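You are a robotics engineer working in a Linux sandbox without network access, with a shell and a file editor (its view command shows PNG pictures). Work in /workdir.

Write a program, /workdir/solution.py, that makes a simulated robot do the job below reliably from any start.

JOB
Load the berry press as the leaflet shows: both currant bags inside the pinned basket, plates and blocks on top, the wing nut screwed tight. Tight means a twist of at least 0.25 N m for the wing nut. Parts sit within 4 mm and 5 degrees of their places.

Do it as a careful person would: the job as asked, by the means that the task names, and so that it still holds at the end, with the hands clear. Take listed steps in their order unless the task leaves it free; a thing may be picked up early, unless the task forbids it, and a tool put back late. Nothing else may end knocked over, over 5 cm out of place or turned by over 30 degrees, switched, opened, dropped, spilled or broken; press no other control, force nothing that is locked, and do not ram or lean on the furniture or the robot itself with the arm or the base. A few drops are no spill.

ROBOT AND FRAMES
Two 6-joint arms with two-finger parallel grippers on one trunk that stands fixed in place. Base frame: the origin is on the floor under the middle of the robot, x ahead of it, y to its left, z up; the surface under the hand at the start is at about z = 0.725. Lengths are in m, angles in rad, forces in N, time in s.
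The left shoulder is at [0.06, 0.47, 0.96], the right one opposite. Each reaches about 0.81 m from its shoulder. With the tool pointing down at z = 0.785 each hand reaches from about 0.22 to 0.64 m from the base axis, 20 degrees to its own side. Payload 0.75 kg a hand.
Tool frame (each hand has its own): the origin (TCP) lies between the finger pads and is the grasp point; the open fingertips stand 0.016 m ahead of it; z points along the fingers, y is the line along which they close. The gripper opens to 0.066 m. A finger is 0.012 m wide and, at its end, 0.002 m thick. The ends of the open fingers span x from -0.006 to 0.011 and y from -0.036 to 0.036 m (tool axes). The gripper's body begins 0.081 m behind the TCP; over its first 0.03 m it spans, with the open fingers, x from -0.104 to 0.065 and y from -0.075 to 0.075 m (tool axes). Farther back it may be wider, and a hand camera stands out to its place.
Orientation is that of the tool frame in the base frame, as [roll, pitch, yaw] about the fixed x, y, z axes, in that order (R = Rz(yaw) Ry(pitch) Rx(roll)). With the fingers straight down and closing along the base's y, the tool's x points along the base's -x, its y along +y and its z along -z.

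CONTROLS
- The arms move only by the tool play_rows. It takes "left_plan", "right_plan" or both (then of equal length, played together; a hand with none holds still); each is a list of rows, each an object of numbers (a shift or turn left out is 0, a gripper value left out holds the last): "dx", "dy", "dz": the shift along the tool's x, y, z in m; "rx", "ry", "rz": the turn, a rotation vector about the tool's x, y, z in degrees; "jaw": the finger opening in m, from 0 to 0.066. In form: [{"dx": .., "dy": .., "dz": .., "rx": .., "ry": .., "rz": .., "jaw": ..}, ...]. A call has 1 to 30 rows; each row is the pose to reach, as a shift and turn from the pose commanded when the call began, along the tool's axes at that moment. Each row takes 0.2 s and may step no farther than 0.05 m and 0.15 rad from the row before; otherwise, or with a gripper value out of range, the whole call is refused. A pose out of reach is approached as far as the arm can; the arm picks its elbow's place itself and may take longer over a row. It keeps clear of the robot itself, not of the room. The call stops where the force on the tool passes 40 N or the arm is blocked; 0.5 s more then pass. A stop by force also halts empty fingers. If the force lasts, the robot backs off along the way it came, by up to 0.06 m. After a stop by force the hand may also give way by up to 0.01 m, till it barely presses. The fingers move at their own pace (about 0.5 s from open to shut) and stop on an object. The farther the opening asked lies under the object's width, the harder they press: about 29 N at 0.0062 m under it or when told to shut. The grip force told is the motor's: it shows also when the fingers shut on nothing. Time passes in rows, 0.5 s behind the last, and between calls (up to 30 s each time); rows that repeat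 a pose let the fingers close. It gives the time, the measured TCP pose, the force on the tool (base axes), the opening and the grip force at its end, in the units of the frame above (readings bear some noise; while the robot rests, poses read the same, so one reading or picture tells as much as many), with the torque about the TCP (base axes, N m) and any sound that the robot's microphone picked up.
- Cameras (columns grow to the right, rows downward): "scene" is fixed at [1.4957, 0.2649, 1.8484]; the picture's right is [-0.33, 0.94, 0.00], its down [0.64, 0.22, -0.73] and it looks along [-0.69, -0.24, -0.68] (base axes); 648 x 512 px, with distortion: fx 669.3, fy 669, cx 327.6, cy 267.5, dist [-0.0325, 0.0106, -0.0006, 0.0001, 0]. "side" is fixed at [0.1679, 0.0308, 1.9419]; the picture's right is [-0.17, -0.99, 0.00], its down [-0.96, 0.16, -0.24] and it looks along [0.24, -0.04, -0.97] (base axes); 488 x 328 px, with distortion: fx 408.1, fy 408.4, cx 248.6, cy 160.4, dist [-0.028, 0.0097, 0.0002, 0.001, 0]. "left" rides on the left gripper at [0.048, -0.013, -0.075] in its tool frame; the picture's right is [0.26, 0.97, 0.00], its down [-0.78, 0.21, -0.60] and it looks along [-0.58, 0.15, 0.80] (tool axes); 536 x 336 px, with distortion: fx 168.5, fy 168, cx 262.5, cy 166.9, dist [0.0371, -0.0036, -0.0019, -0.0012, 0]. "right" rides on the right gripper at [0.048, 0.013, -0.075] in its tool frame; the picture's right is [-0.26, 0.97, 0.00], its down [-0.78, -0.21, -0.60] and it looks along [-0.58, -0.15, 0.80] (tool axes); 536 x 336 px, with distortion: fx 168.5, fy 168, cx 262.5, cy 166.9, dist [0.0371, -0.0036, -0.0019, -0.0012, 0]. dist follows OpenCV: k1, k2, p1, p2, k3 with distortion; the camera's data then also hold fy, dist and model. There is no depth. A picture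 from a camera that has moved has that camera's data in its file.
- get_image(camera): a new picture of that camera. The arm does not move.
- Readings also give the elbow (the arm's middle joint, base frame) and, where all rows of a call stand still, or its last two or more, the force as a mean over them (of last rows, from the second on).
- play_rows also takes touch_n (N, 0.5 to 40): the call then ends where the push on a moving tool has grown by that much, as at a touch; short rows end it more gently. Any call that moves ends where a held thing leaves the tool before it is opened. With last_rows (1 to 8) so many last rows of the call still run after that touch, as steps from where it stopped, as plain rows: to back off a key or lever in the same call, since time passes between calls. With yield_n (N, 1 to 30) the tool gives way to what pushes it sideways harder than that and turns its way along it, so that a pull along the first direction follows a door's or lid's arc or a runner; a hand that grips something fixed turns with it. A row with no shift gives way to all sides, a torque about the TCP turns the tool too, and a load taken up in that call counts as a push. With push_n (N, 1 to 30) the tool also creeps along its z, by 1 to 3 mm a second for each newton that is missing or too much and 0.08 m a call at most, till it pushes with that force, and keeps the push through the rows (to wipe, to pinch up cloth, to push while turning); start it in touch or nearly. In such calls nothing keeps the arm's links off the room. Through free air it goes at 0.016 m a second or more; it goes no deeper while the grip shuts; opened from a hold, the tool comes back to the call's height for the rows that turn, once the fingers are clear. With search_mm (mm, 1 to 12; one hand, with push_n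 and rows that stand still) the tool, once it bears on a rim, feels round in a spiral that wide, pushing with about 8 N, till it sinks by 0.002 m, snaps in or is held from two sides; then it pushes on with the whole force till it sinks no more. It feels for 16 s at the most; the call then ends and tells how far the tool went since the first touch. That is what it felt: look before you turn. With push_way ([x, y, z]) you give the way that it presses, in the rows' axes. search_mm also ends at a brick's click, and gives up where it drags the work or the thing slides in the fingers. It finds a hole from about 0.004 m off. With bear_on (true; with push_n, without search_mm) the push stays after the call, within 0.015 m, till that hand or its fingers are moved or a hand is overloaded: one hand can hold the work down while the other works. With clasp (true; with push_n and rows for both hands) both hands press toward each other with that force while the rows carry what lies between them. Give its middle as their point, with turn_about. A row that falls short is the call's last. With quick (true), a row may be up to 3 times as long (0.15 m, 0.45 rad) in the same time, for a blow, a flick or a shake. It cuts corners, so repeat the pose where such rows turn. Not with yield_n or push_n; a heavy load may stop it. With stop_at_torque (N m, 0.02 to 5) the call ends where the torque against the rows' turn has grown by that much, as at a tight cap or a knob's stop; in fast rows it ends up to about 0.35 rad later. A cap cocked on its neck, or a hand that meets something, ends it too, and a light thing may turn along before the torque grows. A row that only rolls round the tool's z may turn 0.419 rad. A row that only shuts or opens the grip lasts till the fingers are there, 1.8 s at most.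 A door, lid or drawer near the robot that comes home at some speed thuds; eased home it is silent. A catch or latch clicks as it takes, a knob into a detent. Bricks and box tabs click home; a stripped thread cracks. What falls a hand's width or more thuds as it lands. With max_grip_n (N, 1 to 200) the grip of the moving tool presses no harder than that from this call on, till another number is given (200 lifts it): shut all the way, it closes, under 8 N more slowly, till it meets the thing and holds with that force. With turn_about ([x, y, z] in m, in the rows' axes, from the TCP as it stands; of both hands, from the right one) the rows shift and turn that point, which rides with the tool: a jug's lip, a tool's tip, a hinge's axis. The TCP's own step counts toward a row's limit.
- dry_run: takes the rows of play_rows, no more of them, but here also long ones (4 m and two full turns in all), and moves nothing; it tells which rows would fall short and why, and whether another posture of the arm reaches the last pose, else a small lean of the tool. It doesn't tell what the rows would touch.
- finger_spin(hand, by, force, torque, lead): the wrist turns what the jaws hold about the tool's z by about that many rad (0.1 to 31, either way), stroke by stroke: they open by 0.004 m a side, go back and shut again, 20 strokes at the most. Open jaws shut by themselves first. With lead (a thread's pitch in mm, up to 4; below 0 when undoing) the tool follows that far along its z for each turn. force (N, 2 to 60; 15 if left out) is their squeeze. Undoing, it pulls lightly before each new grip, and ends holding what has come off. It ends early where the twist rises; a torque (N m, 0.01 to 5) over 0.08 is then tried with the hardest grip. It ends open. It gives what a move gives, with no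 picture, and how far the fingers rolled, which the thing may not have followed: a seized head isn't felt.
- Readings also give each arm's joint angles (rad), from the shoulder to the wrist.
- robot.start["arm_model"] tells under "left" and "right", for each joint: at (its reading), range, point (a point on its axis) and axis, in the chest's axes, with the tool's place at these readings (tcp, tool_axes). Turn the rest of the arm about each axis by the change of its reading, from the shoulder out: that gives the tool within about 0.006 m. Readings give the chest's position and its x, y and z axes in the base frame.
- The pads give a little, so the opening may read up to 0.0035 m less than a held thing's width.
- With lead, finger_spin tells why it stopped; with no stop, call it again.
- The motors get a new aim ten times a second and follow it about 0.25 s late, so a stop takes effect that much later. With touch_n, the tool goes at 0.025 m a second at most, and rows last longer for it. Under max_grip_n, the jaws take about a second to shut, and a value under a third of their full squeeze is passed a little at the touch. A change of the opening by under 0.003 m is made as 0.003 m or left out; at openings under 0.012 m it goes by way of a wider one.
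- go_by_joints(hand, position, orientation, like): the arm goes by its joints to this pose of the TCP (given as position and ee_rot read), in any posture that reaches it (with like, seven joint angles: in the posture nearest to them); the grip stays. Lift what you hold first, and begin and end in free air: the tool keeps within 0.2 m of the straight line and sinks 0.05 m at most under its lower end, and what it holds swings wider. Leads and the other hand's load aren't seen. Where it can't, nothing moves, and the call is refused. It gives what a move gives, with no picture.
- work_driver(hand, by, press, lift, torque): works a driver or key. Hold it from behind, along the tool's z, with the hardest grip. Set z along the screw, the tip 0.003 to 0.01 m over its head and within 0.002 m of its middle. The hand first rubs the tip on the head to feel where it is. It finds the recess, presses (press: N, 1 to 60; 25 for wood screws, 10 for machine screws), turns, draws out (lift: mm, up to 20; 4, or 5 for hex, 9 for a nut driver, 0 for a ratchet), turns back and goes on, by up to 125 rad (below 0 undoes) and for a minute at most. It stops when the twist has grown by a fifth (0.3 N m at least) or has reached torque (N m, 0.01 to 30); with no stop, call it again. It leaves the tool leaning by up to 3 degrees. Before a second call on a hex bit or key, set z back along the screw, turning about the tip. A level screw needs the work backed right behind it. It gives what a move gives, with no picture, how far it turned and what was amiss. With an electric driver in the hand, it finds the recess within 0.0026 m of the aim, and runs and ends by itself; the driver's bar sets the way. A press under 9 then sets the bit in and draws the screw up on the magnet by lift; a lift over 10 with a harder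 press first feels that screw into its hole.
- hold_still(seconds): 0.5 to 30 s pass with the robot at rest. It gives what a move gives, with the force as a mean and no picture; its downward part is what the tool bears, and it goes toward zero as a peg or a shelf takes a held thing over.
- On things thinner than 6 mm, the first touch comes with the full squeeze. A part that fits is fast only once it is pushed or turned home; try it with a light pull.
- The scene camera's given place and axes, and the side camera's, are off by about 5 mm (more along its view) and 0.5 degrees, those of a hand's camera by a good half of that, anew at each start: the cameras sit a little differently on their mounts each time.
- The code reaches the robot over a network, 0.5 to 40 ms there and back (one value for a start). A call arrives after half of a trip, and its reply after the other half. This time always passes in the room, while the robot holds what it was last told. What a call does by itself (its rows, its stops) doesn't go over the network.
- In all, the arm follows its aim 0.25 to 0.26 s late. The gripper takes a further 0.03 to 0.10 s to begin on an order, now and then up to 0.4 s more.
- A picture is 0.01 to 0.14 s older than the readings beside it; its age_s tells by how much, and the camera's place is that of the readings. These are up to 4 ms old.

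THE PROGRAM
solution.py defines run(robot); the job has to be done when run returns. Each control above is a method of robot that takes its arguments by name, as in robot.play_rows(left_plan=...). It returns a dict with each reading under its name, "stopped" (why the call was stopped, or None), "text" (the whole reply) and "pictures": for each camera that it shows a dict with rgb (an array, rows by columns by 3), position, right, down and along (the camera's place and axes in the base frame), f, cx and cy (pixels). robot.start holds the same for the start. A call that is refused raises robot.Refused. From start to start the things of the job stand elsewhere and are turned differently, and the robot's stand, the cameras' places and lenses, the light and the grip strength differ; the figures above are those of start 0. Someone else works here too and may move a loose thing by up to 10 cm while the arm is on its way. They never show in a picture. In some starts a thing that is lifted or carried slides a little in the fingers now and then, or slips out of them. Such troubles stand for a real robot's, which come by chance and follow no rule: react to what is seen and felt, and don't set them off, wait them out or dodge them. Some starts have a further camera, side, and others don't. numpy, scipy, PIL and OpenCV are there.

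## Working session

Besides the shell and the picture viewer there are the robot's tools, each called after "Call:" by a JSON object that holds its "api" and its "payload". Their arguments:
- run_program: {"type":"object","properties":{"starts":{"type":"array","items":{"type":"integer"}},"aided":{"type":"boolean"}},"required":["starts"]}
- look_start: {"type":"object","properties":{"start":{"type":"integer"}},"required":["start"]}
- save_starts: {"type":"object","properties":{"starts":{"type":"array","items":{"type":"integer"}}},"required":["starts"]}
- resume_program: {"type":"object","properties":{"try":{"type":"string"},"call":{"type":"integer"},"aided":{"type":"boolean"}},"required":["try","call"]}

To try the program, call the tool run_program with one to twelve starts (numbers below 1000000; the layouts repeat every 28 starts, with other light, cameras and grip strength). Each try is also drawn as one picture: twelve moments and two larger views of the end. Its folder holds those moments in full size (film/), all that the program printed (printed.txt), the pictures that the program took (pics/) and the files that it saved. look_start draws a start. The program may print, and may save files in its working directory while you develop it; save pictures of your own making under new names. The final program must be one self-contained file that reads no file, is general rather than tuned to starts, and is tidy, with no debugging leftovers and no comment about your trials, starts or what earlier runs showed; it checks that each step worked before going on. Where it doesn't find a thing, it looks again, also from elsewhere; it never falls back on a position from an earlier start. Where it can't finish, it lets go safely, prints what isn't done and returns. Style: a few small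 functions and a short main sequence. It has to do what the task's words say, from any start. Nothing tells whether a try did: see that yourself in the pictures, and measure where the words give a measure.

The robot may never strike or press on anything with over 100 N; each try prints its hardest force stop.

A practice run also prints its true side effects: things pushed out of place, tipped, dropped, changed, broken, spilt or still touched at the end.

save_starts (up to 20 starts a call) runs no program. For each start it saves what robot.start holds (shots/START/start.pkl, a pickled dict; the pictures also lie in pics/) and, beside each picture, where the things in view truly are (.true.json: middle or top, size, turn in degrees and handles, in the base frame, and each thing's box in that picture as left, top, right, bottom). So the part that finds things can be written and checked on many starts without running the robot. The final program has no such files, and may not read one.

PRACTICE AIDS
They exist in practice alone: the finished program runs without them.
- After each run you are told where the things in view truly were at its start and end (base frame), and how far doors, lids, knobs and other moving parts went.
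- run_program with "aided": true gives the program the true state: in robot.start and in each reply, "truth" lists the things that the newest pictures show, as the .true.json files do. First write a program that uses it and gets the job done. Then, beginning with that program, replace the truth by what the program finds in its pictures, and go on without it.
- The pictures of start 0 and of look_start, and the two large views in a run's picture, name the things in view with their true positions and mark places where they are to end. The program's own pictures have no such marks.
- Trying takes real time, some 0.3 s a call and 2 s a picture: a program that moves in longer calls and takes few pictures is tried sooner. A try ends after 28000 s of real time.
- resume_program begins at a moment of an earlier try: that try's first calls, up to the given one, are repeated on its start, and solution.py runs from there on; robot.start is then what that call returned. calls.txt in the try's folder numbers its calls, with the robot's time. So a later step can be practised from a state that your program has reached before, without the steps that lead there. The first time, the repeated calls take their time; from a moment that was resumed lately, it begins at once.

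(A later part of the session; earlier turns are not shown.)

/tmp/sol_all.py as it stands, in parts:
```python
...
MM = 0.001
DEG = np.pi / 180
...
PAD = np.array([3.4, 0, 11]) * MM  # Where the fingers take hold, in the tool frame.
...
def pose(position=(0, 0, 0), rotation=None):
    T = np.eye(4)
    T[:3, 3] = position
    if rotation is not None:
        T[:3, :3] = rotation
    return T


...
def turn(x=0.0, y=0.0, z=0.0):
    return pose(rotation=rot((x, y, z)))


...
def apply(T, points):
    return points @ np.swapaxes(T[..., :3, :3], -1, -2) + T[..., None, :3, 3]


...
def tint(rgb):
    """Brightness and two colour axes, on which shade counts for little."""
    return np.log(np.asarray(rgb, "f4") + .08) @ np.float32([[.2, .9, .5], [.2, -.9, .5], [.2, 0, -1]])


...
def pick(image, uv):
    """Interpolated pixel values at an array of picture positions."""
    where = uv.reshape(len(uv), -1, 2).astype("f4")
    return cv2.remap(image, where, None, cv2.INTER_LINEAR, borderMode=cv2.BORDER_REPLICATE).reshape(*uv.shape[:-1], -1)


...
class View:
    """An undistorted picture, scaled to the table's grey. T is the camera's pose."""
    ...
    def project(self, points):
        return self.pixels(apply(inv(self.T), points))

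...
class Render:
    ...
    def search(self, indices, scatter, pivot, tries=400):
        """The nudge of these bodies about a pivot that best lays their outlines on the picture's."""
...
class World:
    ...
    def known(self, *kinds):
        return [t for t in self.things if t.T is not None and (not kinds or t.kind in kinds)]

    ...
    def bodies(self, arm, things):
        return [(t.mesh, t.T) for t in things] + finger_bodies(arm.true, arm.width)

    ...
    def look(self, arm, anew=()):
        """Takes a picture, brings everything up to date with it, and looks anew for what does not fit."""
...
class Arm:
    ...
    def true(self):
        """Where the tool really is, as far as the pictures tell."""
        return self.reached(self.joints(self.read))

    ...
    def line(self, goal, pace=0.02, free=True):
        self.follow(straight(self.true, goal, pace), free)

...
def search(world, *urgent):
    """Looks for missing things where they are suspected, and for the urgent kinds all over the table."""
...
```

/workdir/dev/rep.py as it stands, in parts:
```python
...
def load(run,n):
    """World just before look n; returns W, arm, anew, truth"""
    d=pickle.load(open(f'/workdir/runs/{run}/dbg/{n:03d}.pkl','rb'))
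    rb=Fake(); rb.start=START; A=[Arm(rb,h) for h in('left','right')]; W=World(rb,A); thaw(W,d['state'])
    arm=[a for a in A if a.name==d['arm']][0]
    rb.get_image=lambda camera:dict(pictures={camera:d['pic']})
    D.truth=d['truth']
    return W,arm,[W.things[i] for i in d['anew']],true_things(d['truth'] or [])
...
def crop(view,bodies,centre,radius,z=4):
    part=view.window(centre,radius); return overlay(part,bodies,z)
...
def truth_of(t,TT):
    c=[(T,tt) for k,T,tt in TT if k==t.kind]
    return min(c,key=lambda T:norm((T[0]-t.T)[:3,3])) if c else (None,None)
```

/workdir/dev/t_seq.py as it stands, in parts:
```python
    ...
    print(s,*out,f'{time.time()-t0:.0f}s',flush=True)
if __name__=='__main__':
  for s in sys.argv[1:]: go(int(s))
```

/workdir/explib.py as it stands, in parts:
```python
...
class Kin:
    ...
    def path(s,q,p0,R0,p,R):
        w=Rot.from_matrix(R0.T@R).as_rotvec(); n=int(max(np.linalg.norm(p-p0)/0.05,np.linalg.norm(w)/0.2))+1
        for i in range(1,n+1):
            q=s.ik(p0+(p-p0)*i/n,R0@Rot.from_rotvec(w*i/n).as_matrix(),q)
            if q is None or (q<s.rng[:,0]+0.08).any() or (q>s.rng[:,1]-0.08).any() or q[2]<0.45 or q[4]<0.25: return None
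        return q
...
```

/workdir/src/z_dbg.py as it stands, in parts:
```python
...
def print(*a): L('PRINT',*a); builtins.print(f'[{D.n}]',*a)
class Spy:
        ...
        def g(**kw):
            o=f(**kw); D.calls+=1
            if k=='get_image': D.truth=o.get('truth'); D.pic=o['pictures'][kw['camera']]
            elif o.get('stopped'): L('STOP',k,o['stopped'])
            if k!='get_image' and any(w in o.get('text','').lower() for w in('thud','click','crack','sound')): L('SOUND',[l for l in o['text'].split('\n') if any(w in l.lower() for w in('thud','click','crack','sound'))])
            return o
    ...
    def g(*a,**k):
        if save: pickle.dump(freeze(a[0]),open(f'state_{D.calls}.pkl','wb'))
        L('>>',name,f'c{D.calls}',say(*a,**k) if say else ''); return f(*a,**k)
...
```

```bash
cd /workdir; cat > dev/t_pin.py <<'E'
from rep import *
import sys
run=sys.argv[1]; ims=[]
for n in map(int,sys.argv[2:]):
    W,arm,anew,TT=load(run,n); t=arm.load or min(W.known('pin'),key=lambda t:norm(t.middle-arm.true[:3,3]))
    v=W.look(arm); P,tt=truth_of(t,TT) if t.T is not None else (None,None)
    c=apply(arm.true,PAD[None])[0] if arm.load else t.middle
    im=crop(v,W.bodies(arm,W.known()),c,.035,5); im=cv2.resize(im,(480,480)); cv2.putText(im,f"{n} tilt {tt and tt.get('tilt')} fit {t.fit or 0:.2f}",(5,25),0,.7,(0,255,255),2); ims.append(im)
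    print(n,tt and (tt['centre'],tt['yaw'],tt.get('tilt')), t.T is not None and (apply(t.T,np.array([[0,0,.031]]))[0].round(3),t.T[:3,2].round(2)),'tool z',arm.true[:3,2].round(2))
while len(ims)%3: ims.append(0*ims[0])
cv2.imwrite('v/a.png',np.vstack([np.hstack(ims[i:i+3]) for i in range(0,len(ims),3)]))
E
./py dev/t_pin.py 023_start137 111 112 113 114 116 117 118 119 120
```

```text
111 ([0.449, 0.325, 0.733], 101.0, 90) (array([0.45, 0.33, 0.73]), array([ 0.98,  0.19, -0.  ])) tool z [-0.53 -0.1  -0.84]
112 ([0.449, 0.325, 0.733], 101.0, 90) (array([0.45, 0.33, 0.73]), array([ 0.98,  0.18, -0.  ])) tool z [-0.53 -0.11 -0.84]
113 ([0.449, 0.328, 0.758], 101.0, 90) (array([0.45, 0.33, 0.76]), array([ 0.98,  0.18, -0.01])) tool z [-0.54 -0.1  -0.84]
114 ([0.414, -0.068, 0.905], 92.0, 18) (array([ 0.41, -0.07,  0.91]), array([-0.01,  0.01,  1.  ])) tool z [ 0.82 -0.19 -0.54]
116 ([0.413, -0.069, 0.879], 92.0, 18) (array([ 0.41, -0.07,  0.88]), array([0., 0., 1.])) tool z [ 0.81 -0.19 -0.55]
117 ([0.414, -0.069, 0.864], 92.0, 18) (array([ 0.41, -0.07,  0.86]), array([0., 0., 1.])) tool z [ 0.81 -0.19 -0.55]
118 ([0.416, -0.069, 0.85], 92.0, 18) (array([ 0.41, -0.07,  0.85]), array([-0.01,  0.01,  1.  ])) tool z [ 0.82 -0.19 -0.54]
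119 ([0.422, -0.071, 0.767], 113.0, 90) (array([ 0.41, -0.07,  0.85]), array([-0.01,  0.01,  1.  ])) tool z [ 0.82 -0.19 -0.54]
120 ([0.385, 0.086, 0.848], -4.0, 0) (array([0.39, 0.09, 0.85]), array([-0.01,  0.02,  1.  ])) tool z [ 0.12 -0.13 -0.98]
```

View /workdir/v/a.png

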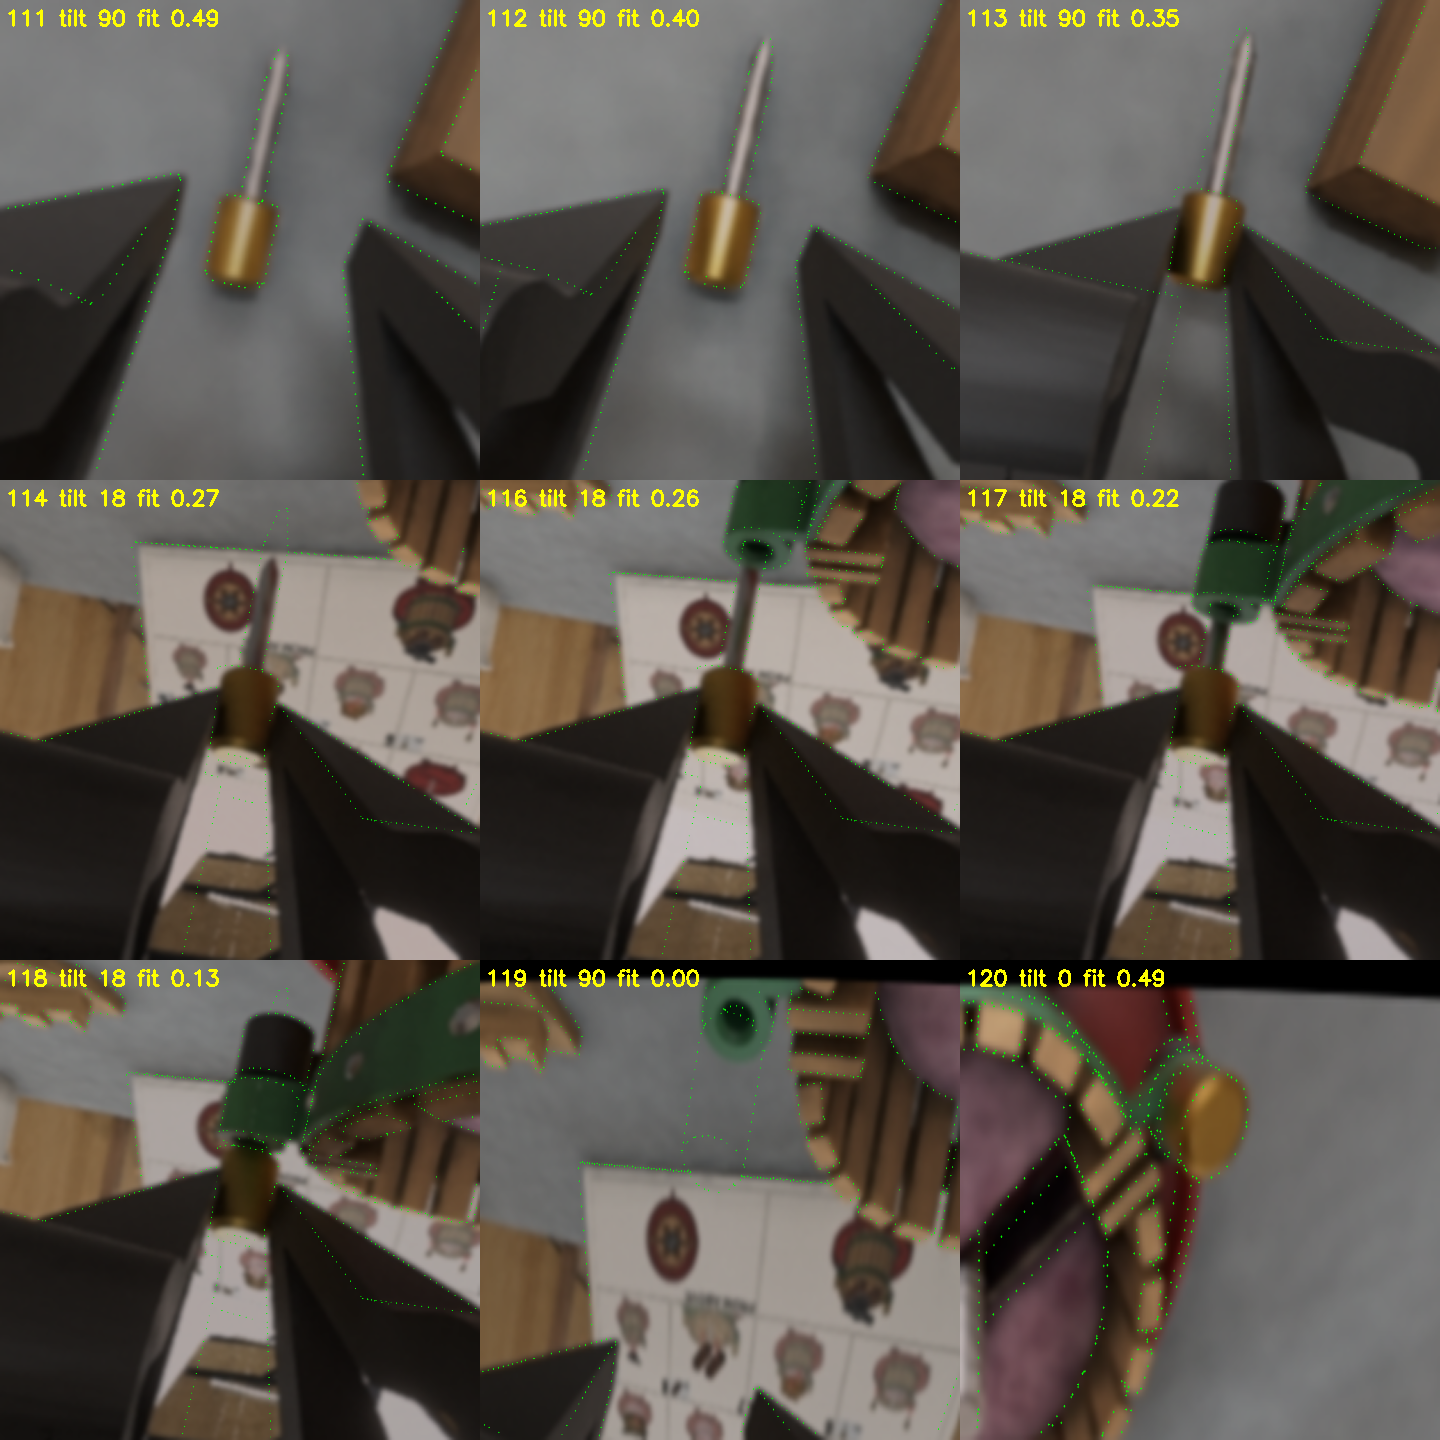

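```bash
cd /workdir; cat > dev/pins.py <<'E'
from rep import *
import sys,re
def carries(kind,pat='02[123]_*'):
    """(run, [looks with this load], seat?)"""
    out=[]
    for run in sorted(glob.glob('/workdir/runs/'+pat)):
        cur=None
        for l in open(run+'/log.txt'):
            if l.startswith('>> take'):
                cur=[]
                if l.split()[3]==kind: out.append((os.path.basename(run),cur,'seat None' not in l))
            m=re.match(r' *(\d+) c\d+',l)
            if m and cur is not None and '*' in l: cur.append(int(m[1]))
    return [o for o in out if o[1]]
if __name__=='__main__':
    ims=[]
    for run,ns,seat in carries('pin','02[23]_*'):
        if not seat or len(ns)<3: continue
        n=ns[1]; W,arm,anew,TT=load(run,n); v=View(arm.robot.get_image(arm.name)['pictures'][arm.name],arm.grey); v.T=arm.mount
        u=v.project(apply(arm.in_hand,np.array([[0,0,.025]])))[0].astype(int)
        im=np.pad((v.rgb[...,::-1]*130).clip(0,255).astype('u1'),((70,70),(70,70),(0,0)))[u[1]+70-55:u[1]+70+55,u[0]+70-25:u[0]+70+25]
        im=cv2.resize(im,None,fx=3,fy=3,interpolation=cv2.INTER_CUBIC); tip=v.project(apply(arm.in_hand,np.zeros((1,3))))[0]-u+[25,55]
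        cv2.line(im,(0,int(tip[1]*3)),(15,int(tip[1]*3)),(0,255,0),1); tt=truth_of(arm.load,TT)[1]
        t=min([t for k,T,t in TT if k=='pin'],key=lambda t:norm(np.array(t['centre'])-arm.true[:3,3]))
        cv2.putText(im,f"{run[-3:]} {n} t{t['tilt']}",(2,325),0,.5,(0,255,255),1); ims.append(im)
    print(len(ims))
    while len(ims)%12: ims.append(0*ims[0])
    cv2.imwrite('v/a.png',np.vstack([np.hstack(ims[i:i+12]) for i in range(0,len(ims),12)]))
E
./py dev/pins.py
```

```text
38
```

View /workdir/v/a.png

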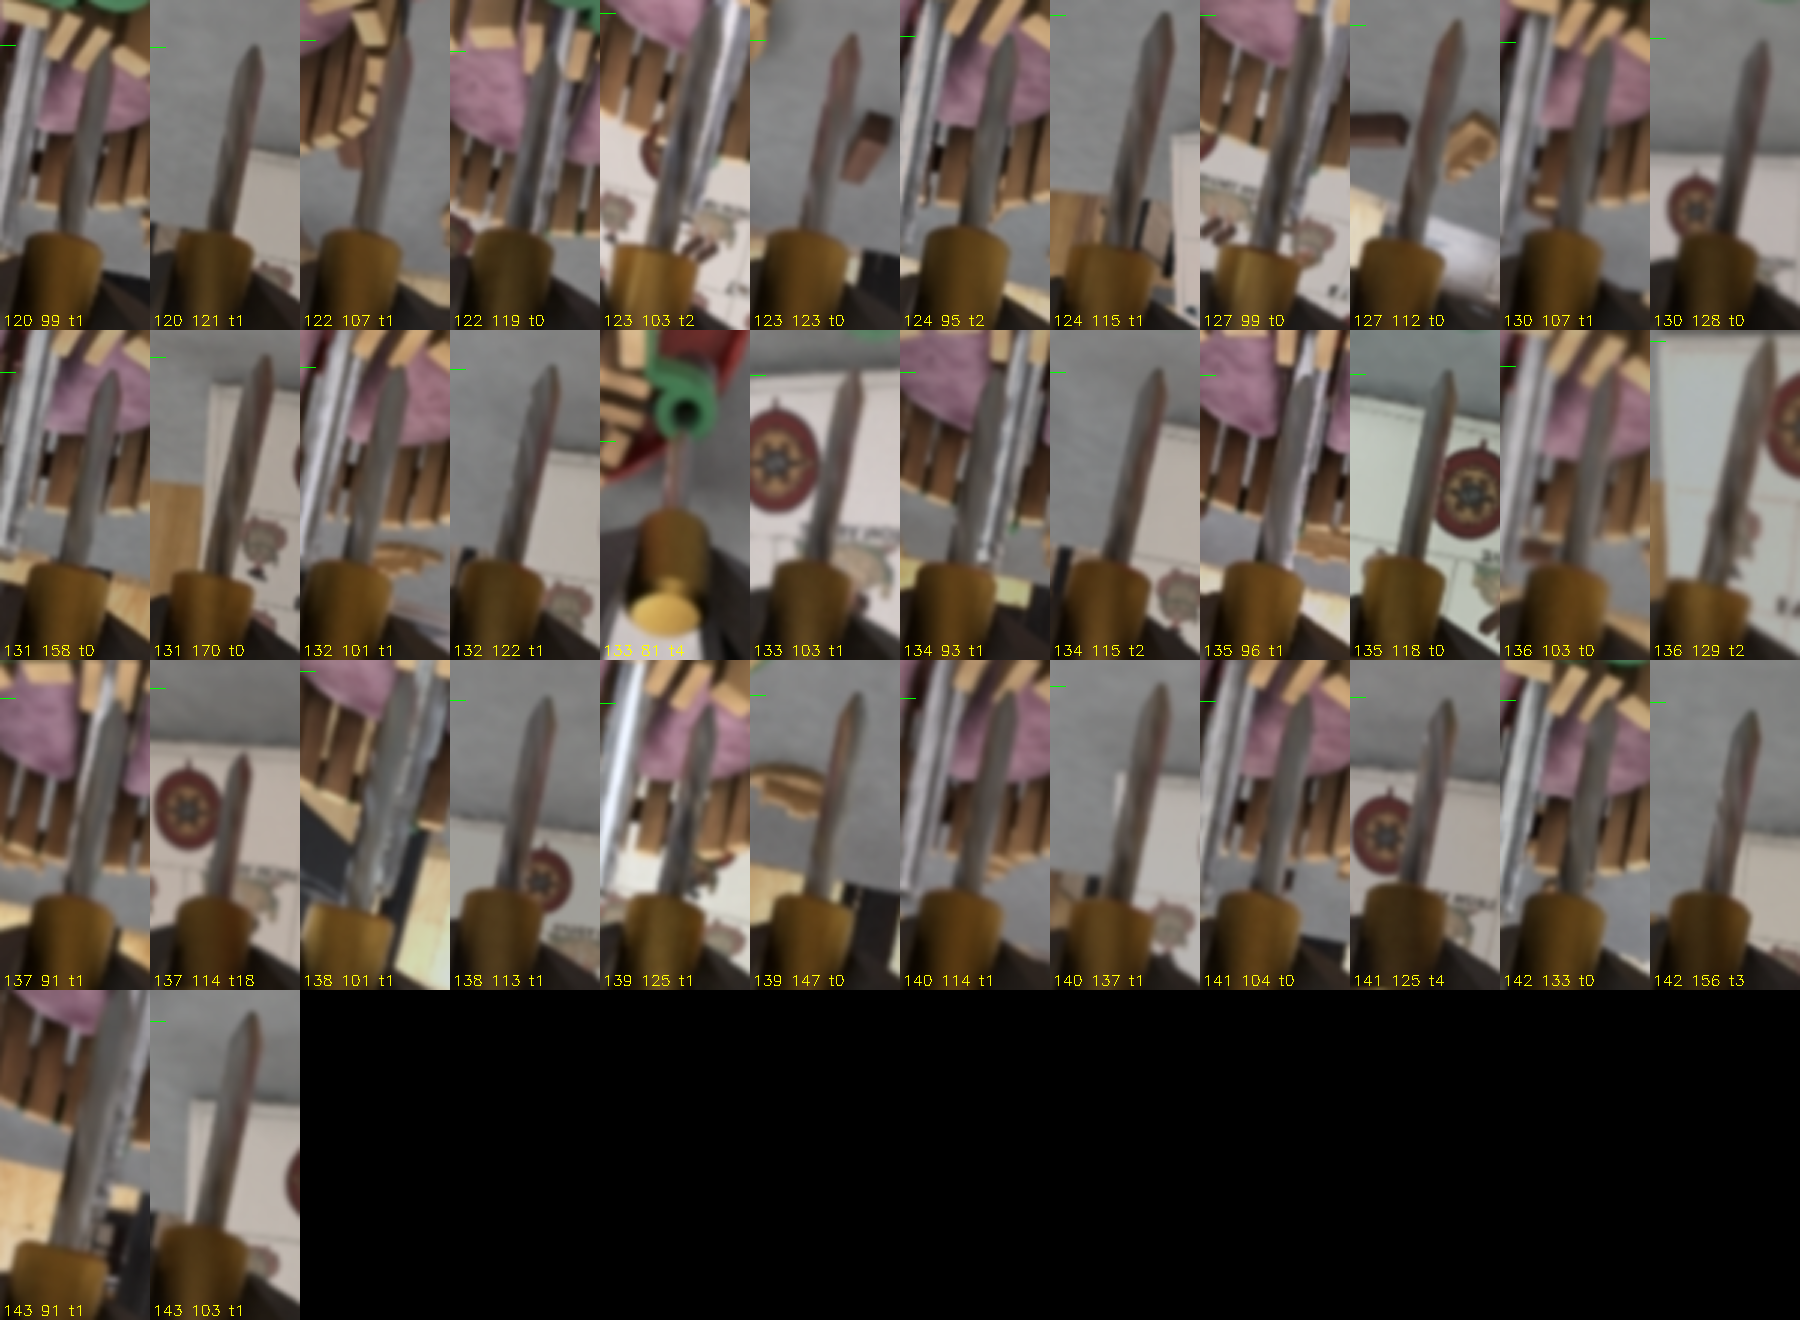

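```bash
cd /workdir; cat > dev/slides.py <<'E'
import glob,re,os,sys,numpy as np
for run in sorted(glob.glob('/workdir/runs/'+(sys.argv[1] if len(sys.argv)>1 else '02[0-9]_*'))):
    if not os.path.exists(run+'/log.txt'): continue
    prev=None; out=[]; k=0
    for l in open(run+'/log.txt'):
        if l.startswith('>> take'): prev=None; kind=l.split()[3]; k=0
        if 'left the tool' in l and l.startswith('STOP'): out.append(f'SLIP-{kind}@{n}#{k}'+re.search(r'row \d+',l)[0])
        m=re.match(r' *(\d+) c\d+',l)
        if m: n=int(m[1])
        h=re.search(r'hand \(([^)]*)\)',l)
        if m and h:
            v=np.array(h[1].split(),float); g=re.search(r'goal \(([^)]*)\)',l); z=float(g[1].split()[2]) if g else 0
            d=v-(prev if prev is not None else 0)
            if (np.linalg.norm(d[:3])>5 or np.linalg.norm(d[3:])>5): out.append(f'{kind}@{n}#{k}z{z:.0f}{np.round(d).astype(int).tolist()}'.replace(' ',''))
            prev=v; k+=1
    print(run[-12:],*out)
E
python dev/slides.py | cut -c1-330
```

```text
/020_start10 bag@43#0z0[-2,-2,4,1,-1,1] green@77#10z85[-14,0,1,0,-6,-3] green@79#12z79[14,-1,-2,0,6,3] green@81#14z82[3,-4,-3,2,2,1] green@84#17z-0[4,3,3,-2,0,2] green@95#7z9[-6,-2,-2,1,-2,-1] green@102#14z64[1,4,5,-2,-2,1] green@109#21z10[-4,-2,-3,1,-2,-1] green@123#8z8[-4,-1,-3,1,-1,-2] green@127#12z106[9,0,2,0,4,1] green@135#
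/020_start49 black@43#1z95[5,-2,5,1,4,-1] pin@76#1z62[5,-1,-2,1,6,-2] block@150#5z6[3,1,-4,0,5,1]
021_start112 black@76#0z0[-5,2,-3,-3,0,4]
021_start113
021_start114
021_start115
021_start116 SLIP-press@44#0row 1 SLIP-pin@114#1row 10
021_start117
021_start118
021_start119 SLIP-plate@115#0row 3 SLIP-plate@119#0row 3
022_start120
022_start121
022_start122
022_start123
022_start124
022_start125 black@68#0z0[-4,-4,3,1,-2,0] black@69#1z102[-6,1,-1,0,-4,-1] black@71#3z85[-6,-1,1,1,-3,-1] black@72#4z74[-11,-1,-1,0,-6,2] black@73#5z77[-9,-2,-1,1,-4,2] black@74#6z78[-7,-2,-1,0,-3,3] green@94#6z72[5,0,-1,0,4,0] green@154#1z102[-1,-1,5,0,-2,0] green@182#2z76[-4,0,5,1,-3,1]
022_start126 bag@101#5z8[-5,0,-1,0,-4,0] bag@293#6z9[-5,-1,-2,0,-4,1] bag@294#7z8[-5,0,-2,0,-4,0] bag@335#6z8[-6,0,-3,0,-5,0] bag@411#0z0[-6,1,-2,0,-3,0]
022_start127 green@79#0z0[-6,-1,-3,4,0,-4]
022_start128
022_start129
022_start130
022_start131
023_start132 SLIP-pin@84#0row 5
023_start133 black@48#1z102[5,0,2,0,3,0]
023_start134
023_start135
023_start136
023_start137
023_start138
023_start139
023_start140
023_start141
023_start142 black@89#1z102[-4,1,6,-1,-3,0]
023_start143
```

```bash
cd /workdir; ./lg 023_start132 81 90; ./py dev/t_pin.py 023_start132 83 84 85 86; ./lg 021_start116 110 116; grep -A3 "left the tool" runs/021_start116/log.txt | head -12 | cut -c1-200
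```

```text
 81 l [405 42 247] w65.9
 seat green 1 .22 est(0.8 -0.2 33.8 0.1 0.1 179.5) true(1.3 -1.5 34.5 0.0 0.0 180.0) tilt 0
 82 l [567 162 171] w65.9
>> take c198 pin left cost 3.0 seat None contact [ 0. 0. 51.] toolz [-0.0, -0.98, -0.17] spare 0.016 rough True
 83 l [579 160 68] w32.0
 84 l [580 161 36] w32.0
STOP play_rows stopped in row 5 (left hand): the held thing left the tool; the commanded pose is now the measured one
PRINT Trying again: the left arm was stopped: stopped in row 5 (left hand): the held thing left the tool; the commanded pose is now the measured one
>> recover c207 
>> let_go c207 
>> install c209 
>> correction c209 
 85 l [389 18 247] w65.9
 86 l [405 42 247] w65.9
 seat green 1 .27 est(0.5 -0.7 33.8 0.5 0.6 179.5) true(1.3 -1.5 34.5 0.0 0.0 180.0) tilt 0
 87 l [275 225 170] w65.9
>> take c217 pin left cost 3.0 seat None contact [ 0. 0. 51.] toolz [0.1, -0.98, 0.17] spare 0.016 rough True
 88 l [268 222 69] w32.0
 89 l [267 221 38] w32.0
 90 l [268 219 47] w14.4 *pin:.28 hand (1.3 0.4 1.7 0.0 0.6 0.0)
>> lower c225 
83 ([0.603, 0.169, 0.733], -70.0, 90) (array([0.6 , 0.17, 0.73]), array([-0.94, -0.33,  0.  ])) tool z [ 0.16  0.05 -0.99]
84 ([0.603, 0.169, 0.733], -70.0, 90) (array([0.6 , 0.17, 0.73]), array([-0.94, -0.33,  0.  ])) tool z [ 0.17  0.06 -0.98]
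85 ([0.272, 0.207, 0.733], -159.0, 90) (array([0.27, 0.21, 0.73]), array([-0.35,  0.94, -0.  ])) tool z [ 0.12 -0.12 -0.99]
86 ([0.61, 0.153, 0.733], -79.0, 90) (array([0.61, 0.15, 0.73]), array([-0.98, -0.18, -0.  ])) tool z [-0.05 -0.16 -0.99]
110 l [386 10 247] w65.9
 seat bag 1 ok est(0.1 -1.9 33.0 2.3 -0.0 177.1) true(1.2 -2.8 34.5 0.0 0.0 177.0) tilt 0
 seat bag 0 ok est(-3.4 0.7 34.1 -0.4 0.9 -1.0) true(-2.4 0.5 34.5 0.0 0.0 0.0) tilt 0
 seat green 1 ok est(0.9 0.7 33.8 0.1 -0.6 179.5) true(0.4 -1.9 34.5 -0.0 -0.0 -180.0) tilt 0
>> install c276 
111 l [335 257 171] w65.9
>> take c278 pin left cost 1.4 seat (1, 80) contact [ 0. 0. 52.] toolz [-0.0, -0.84, -0.54] spare 0.016 rough False
112 l [334 249 65] w32.0
113 l [332 250 33] w32.0
114 l [333 251 42] w14.4 *pin:.38 hand (0.8 0.8 1.0 -0.1 0.3 0.4)
>> lower c286 
STOP play_rows stopped in row 10 (left hand): the held thing left the tool; the commanded pose is now the measured one
SOUND ['heard: thud, thud, thud, thud']
PRINT Trying again: the left arm was stopped: stopped in row 10 (left hand): the held thing left the tool; the commanded pose is now the measured one
>> recover c288 
>> let_go c288 
>> install c290 
115 l [335 259 203] w65.9
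116 l [258 96 252] w65.9
STOP play_rows stopped in row 1 (right hand): the held thing left the tool; the commanded pose is now the measured one
PRINT Trying again: the right arm was stopped: stopped in row 1 (right hand): the held thing left the tool; the commanded pose is now the measured one
>> recover c104 
>> let_go c104 
>> fetch_press c106 
--
STOP play_rows stopped in row 10 (left hand): the held thing left the tool; the commanded pose is now the measured one
SOUND ['heard: thud, thud, thud, thud']
PRINT Trying again: the left arm was stopped: stopped in row 10 (left hand): the held thing left the tool; the commanded pose is now the measured one
>> recover c288 
>> let_go c288 
>> install c290 
```

View /workdir/v/a.png

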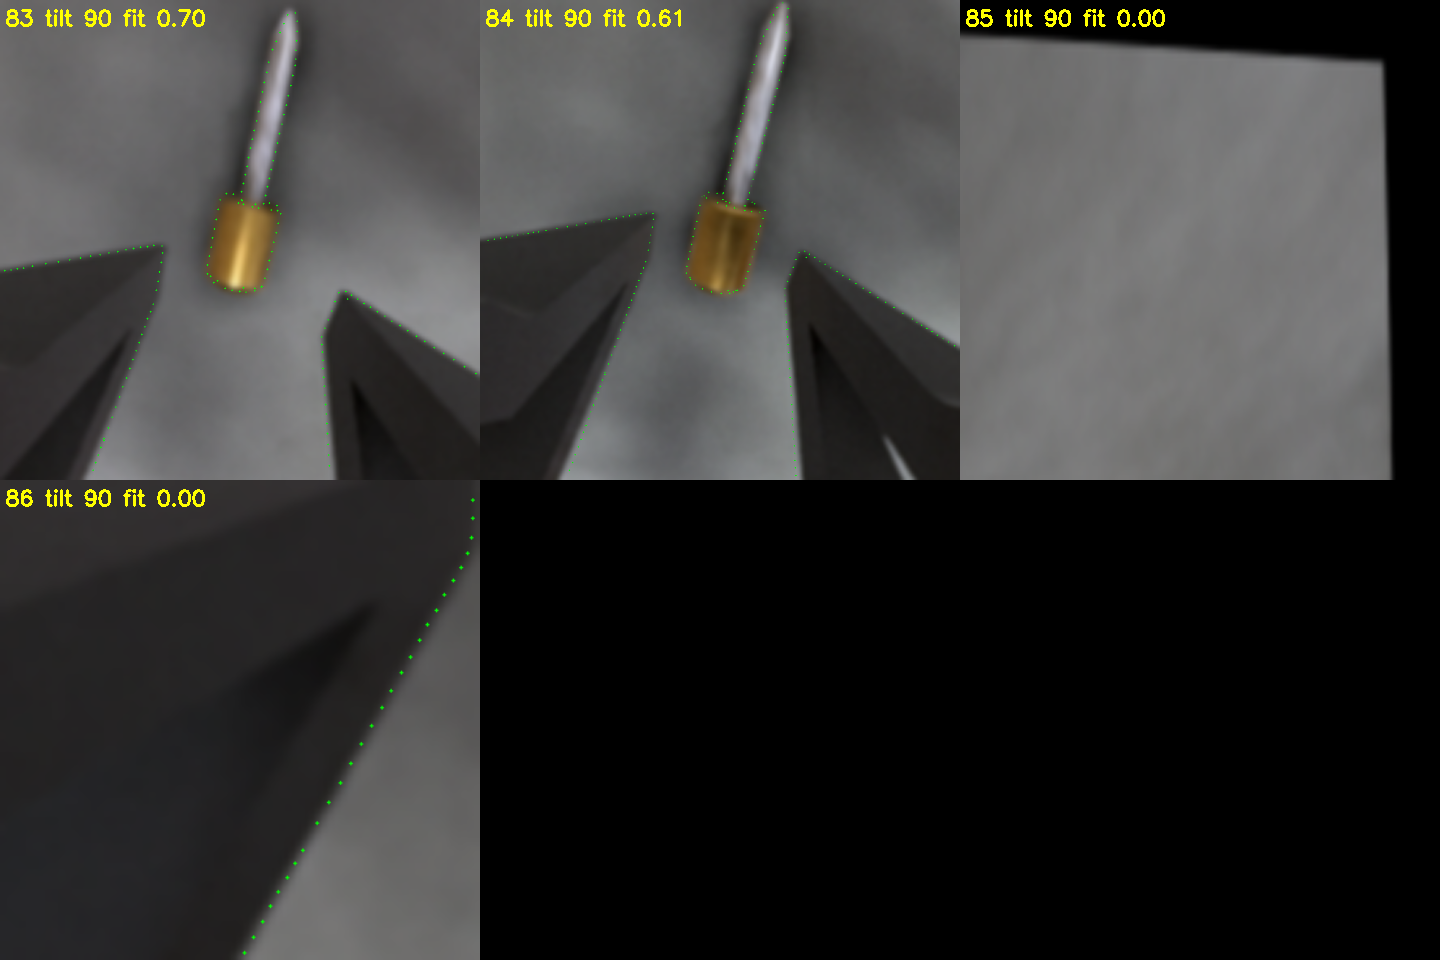

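```bash
cd /workdir; cat > dev/t_tip.py <<'E'
from pins import *
if not os.path.exists('/tmp/tips.pkl'):
    data=[]
    for run,ns,seat in carries('pin','02[123]_*'):
        if not seat or len(ns)<3: continue
        row=[]
        for n in ns[:3]:
            W,arm,anew,TT=load(run,n); v=W.look(arm); v.T=arm.mount
            t=min([t for k,T,t in TT if k=='pin'],key=lambda t:norm(np.array(t['centre'])-arm.true[:3,3]))
            row.append((v.K,v.T,v.rgb.astype('f2'),v.valid,arm.in_hand,t['tilt'],n))
        data.append((run[-3:],row))
    pickle.dump(data,open('/tmp/tips.pkl','wb'))
data=pickle.load(open('/tmp/tips.pkl','rb'))
def mk(r):
    v=View.__new__(View); v.K,v.T,v.rgb,v.valid=r[0],r[1],r[2].astype('f4'),r[3]; v.tint=tint(v.rgb); return v
A=np.arange(-40,41)
def score(v,in_hand):
    poses=np.array([pose(PAD)@turn(y=a*DEG)@pose(-PAD)@in_hand for a in A])
    def at(points): return pick(v.tint,v.project(apply(poses,MM*np.array(points,float))))
    best=np.full(len(A),-9.)
    for dx in (-1.5,-.75,0,.75,1.5):
        o=np.array([dx,0,0])
        inside=at(o+[(x,0,z) for z,w in ((2.5,.3),(4,.7),(6,1.2),(8,1.6),(11,1.8)) for x in (-w,0,w)])
        shaft=np.median(at(o+[(x,0,z) for z in (12,15,18,21) for x in (-1.5,0,1.5)]),1)[:,None]
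        beyond=at(o+[(x,0,z) for z in (-1.5,-3,-5) for x in (-1,0,1)])
        beside=at(o+[(s*x,0,z) for z,x in ((0,2.5),(2,3),(4,3.6),(6,4.2)) for s in (1,-1)])
        like=lambda c:np.exp(-((c-shaft)**2).sum(2)/S**2).mean(1)
        plain=np.exp(-(norm(shaft[:,0]-tint(np.array(C)),axis=1)/.4)**2)
        best=np.maximum(best,(like(inside)-.5*like(beyond)-.5*like(beside))*plain)
    return best
C=(.75,.68,.65)
for S in (.12,.2,.3):
    res=[]
    for run,row in data:
        sc=[score(mk(r),r[4]) for r in row]
        res.append([A[s.argmax()] for s in sc]+[A[(sc[1]+sc[2]).argmax()],row[1][5],int(run)])
    res=np.array(res); print(S,'off>5 per column',(np.abs(res[:,:4])>5).sum(0),len(res),'med',np.median(res[:,:4],0),'mad',np.median(np.abs(res[:,:4]-np.median(res[:,:4],0)),0)); print([r.tolist() for r in res if (abs(r[1:4])>5).any()])
E
./py dev/t_tip.py
```

```text
0.12 off>5 per column [28  9 18  6] 75 med [ 0.  1. -3. -1.] mad [3. 1. 2. 1.]
[[-2, 0, 40, 2, 1, 112], [3, 8, 3, 3, 1, 114], [5, -1, -7, -1, 1, 114], [-34, -6, -20, -6, 10, 115], [4, 40, 2, 1, 0, 117], [5, -40, -10, -6, 1, 117], [3, 4, -24, 4, 90, 118], [1, 1, -6, -2, 90, 118], [1, 3, -6, -1, 90, 118], [0, -23, -8, -20, 90, 118], [1, 2, -6, -3, 90, 118], [3, 2, -6, -2, 90, 118], [6, 1, -8, 1, 1, 119], [40, 1, -6, -3, 1, 122], [40, -1, -7, -2, 2, 124], [-3, 6, -1, -1, 0, 131], [-26, 4, -9, -3, 2, 134], [-37, -21, -38, -21, 18, 137], [26, 0, -6, -4, 1, 138], [-5, 40, -4, -3, 1, 138], [1, -40, -22, -20, 0, 139], [-7, -2, -8, -8, 3, 142]]
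0.2 off>5 per column [30  8 16  6] 75 med [ 0.  2. -2.  0.] mad [3. 1. 2. 1.]
[[-7, 3, 9, 5, 1, 112], [-2, 19, 0, 0, 1, 113], [2, 13, 4, 5, 1, 114], [-21, -5, -17, -5, 10, 115], [-2, 40, 4, 5, 0, 117], [0, 1, -22, 1, 90, 118], [-24, -1, -7, -1, 90, 118], [2, 3, -26, 3, 90, 118], [0, 0, -7, -6, 90, 118], [0, 0, -7, -6, 90, 118], [-1, -23, -8, -22, 90, 118], [-1, -1, -14, 0, 90, 118], [0, 1, -6, -3, 90, 118], [2, 2, -6, -6, 90, 118], [2, 0, -40, 0, 90, 118], [-3, 7, -1, 0, 0, 131], [-22, 6, -1, -1, 1, 133], [-3, 4, -6, -3, 2, 134], [-37, -21, -17, -18, 18, 137], [1, 2, -6, -4, 0, 139], [-7, 0, -7, -6, 3, 142], [-2, 6, -3, 0, 1, 143]]
0.3 off>5 per column [53 36 22 26] 75 med [36.  5.  1.  2.] mad [4. 5. 2. 3.]
[[-7, 5, 14, 7, 1, 112], [-4, 19, 1, 1, 1, 113], [-4, 3, 40, 40, 1, 113], [1, 14, 5, 12, 1, 114], [-21, 20, -1, -1, 10, 115], [-2, 40, 5, 5, 0, 117], [40, 38, 37, 37, 90, 118], [-2, 40, 37, 37, 90, 118], [38, 37, -9, 37, 90, 118], [38, 40, -40, 39, 90, 118], [37, 36, 37, 36, 91, 118], [40, 40, -7, -30, 90, 118], [40, 40, -7, 40, 90, 118], [40, 40, 40, 40, 90, 118], [40, 40, 40, 40, 90, 118], [36, 37, -7, 37, 90, 118], [40, 40, 40, 40, 90, 118], [38, 40, -21, -22, 90, 118], [39, 40, -8, 38, 91, 118], [40, 40, -6, 40, 90, 118], [40, 0, -3, 39, 90, 118], [40, 40, 40, 40, 90, 118], [39, 40, -6, -27, 90, 118], [40, 40, -6, 40, 90, 118], [39, 38, -22, 39, 90, 118], [40, 40, 40, 40, 90, 118], [39, 40, -2, -2, 91, 118], [35, 35, -2, 35, 90, 118], [40, 40, 40, 40, 90, 118], [3, 16, 1, 1, 0, 122], [38, 40, 2, 2, 0, 130], [-3, 6, 5, 5, 0, 131], [40, 10, -1, -1, 1, 133], [-3, 11, -2, 1, 2, 136], [-37, -20, -1, -20, 18, 137], [-5, 40, -2, 0, 1, 138], [1, -38, -4, 1, 0, 139], [2, 40, -1, -1, 4, 141], [-1, 6, -1, 1, 1, 143]]
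```

```bash
cd /workdir; cat >> dev/t_tip.py <<'E'
S=.17
out=[]
for run,row in data:
    if row[1][5]>60: continue
    s=score(mk(row[1]),row[1][4]); out.append((int(run),row[1][5],int(A[s.argmax()]),round(float(s.max()),2),round(float(s[37:45].max()),2)))
print([o for o in out if abs(o[2])>3]); o=np.array(out); print(np.percentile(o[:,4],[5,25,50,75]))
E
sed -i 's/^for S in (.12,.2,.3):/for S in ():/' dev/t_tip.py; ./py dev/t_tip.py; ./lg 021_start115 1 400 | grep -A12 "take.*pin.*seat (" | grep -v ">> \(let\|rev\|inst\)" | cut -c1-140 | head -30
```

```text
[(113, 1, 17, 0.67, 0.65), (114, 1, 12, 0.84, 0.67), (115, 10, -6, 0.8, 0.7), (115, 1, 4, 0.64, 0.64), (117, 0, 40, 0.69, 0.62), (117, 1, -5, 0.58, 0.57), (119, 1, 5, 0.67, 0.66), (123, 0, 5, 0.72, 0.68), (127, 0, 4, 0.67, 0.67), (131, 0, 7, 0.6, 0.59), (134, 2, 4, 0.69, 0.69), (137, 18, -21, 0.59, 0.16), (139, 0, -39, 0.65, 0.64), (140, 1, 4, 0.8, 0.8), (140, 1, 4, 0.79, 0.79), (143, 1, 6, 0.69, 0.67)]
[0.6  0.66 0.72 0.82]
>> take c312 pin left cost 2.0 seat (1, 80) contact [ 0. 0. 52.] toolz [-0.0, -0.8, -0.6] spare 0.016 rough False
118 l [333 146 64] w31.9
119 l [333 144 33] w31.9
120 l [332 145 41] w14.4 *pin:.40 hand (-0.4 0.0 -0.1 -0.2 0.5 0.1)
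>> lower c320 
121 l [392 92 214] w14.4 *pin:.31 hand (-0.4 0.0 -0.1 -0.2 0.5 0.1) goal (-1.3 0.3 61.5 0.2 -0.3 -0.2)
122 l [393 92 198] w14.4 *pin:.37 hand (-0.6 0.7 1.2 -0.4 -0.3 0.3) goal (0.0 -1.1 45.0 -1.0 -0.4 -0.1)
123 l [395 92 192] w14.4 *pin:.30 hand (-0.6 0.7 1.2 -0.4 -0.3 0.3) goal (1.5 -0.5 39.3 -0.5 -0.4 0.0)
124 l [394 90 192] w14.4 *pin:.32 hand (-0.6 0.7 1.2 -0.4 -0.3 0.3) goal (1.5 -1.9 39.6 -0.6 -0.6 -0.1)
125 l [393 93 188] w14.4 *pin:.30 hand (-0.6 0.7 1.2 -0.4 -0.3 0.3) goal (0.4 1.4 34.6 0.3 -0.5 -0.1)
126 l [394 92 173] w14.4 *pin:.27 hand (-0.6 0.7 1.2 -0.4 -0.3 0.3) goal (0.3 -0.0 19.9 -0.1 -0.1 -0.2)
127 l [393 92 153] w14.4 *pin:.28 hand (-0.6 0.7 1.2 -0.4 -0.3 0.3) goal (0.1 -0.3 -0.1 -0.3 -0.2 -0.3)
--
>> take c348 pin left cost 1.7 seat (0, 160) contact [ 0. 0. 52.] toolz [-0.0, -0.91, -0.42] spare 0.016 rough False
132 l [314 240 67] w31.9
133 l [313 239 36] w31.9
134 l [315 237 47] w14.4 *pin:.42 hand (-0.7 0.0 0.4 -0.1 -0.1 -0.6)
>> lower c356 
135 l [390 -67 209] w14.4 *pin:.46 hand (-0.7 0.1 0.4 -0.1 -0.1 -0.6) goal (-1.2 1.3 58.3 0.2 0.2 -0.2)
136 l [391 -67 193] w14.4 *pin:.45 hand (-0.7 0.0 0.4 -0.1 -0.1 -0.6) goal (-1.2 1.1 42.7 0.4 0.6 0.2)
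137 l [391 -67 196] w14.4 *pin:.46 hand (-0.7 0.0 0.4 -0.1 -0.1 -0.6) goal (-0.5 0.4 44.9 0.0 0.2 -0.0)
138 l [391 -67 182] w14.4 *pin:.46 hand (-0.7 0.0 0.4 -0.1 -0.1 -0.5) goal (0.2 0.4 31.2 0.3 0.3 0.3)
139 l [391 -68 168] w14.4 *pin:.43 hand (-0.7 0.1 0.4 -0.1 -0.1 -0.5) goal (0.8 -0.5 17.5 -0.1 -0.1 0.1)
140 l [390 -67 152] w14.4 *pin:.37 hand (-0.7 0.0 0.4 -0.1 -0.1 -0.5) goal (-1.0 -0.2 1.3 -0.2 -0.1 0.1)
141 l [389 -66 200] w36.5
```

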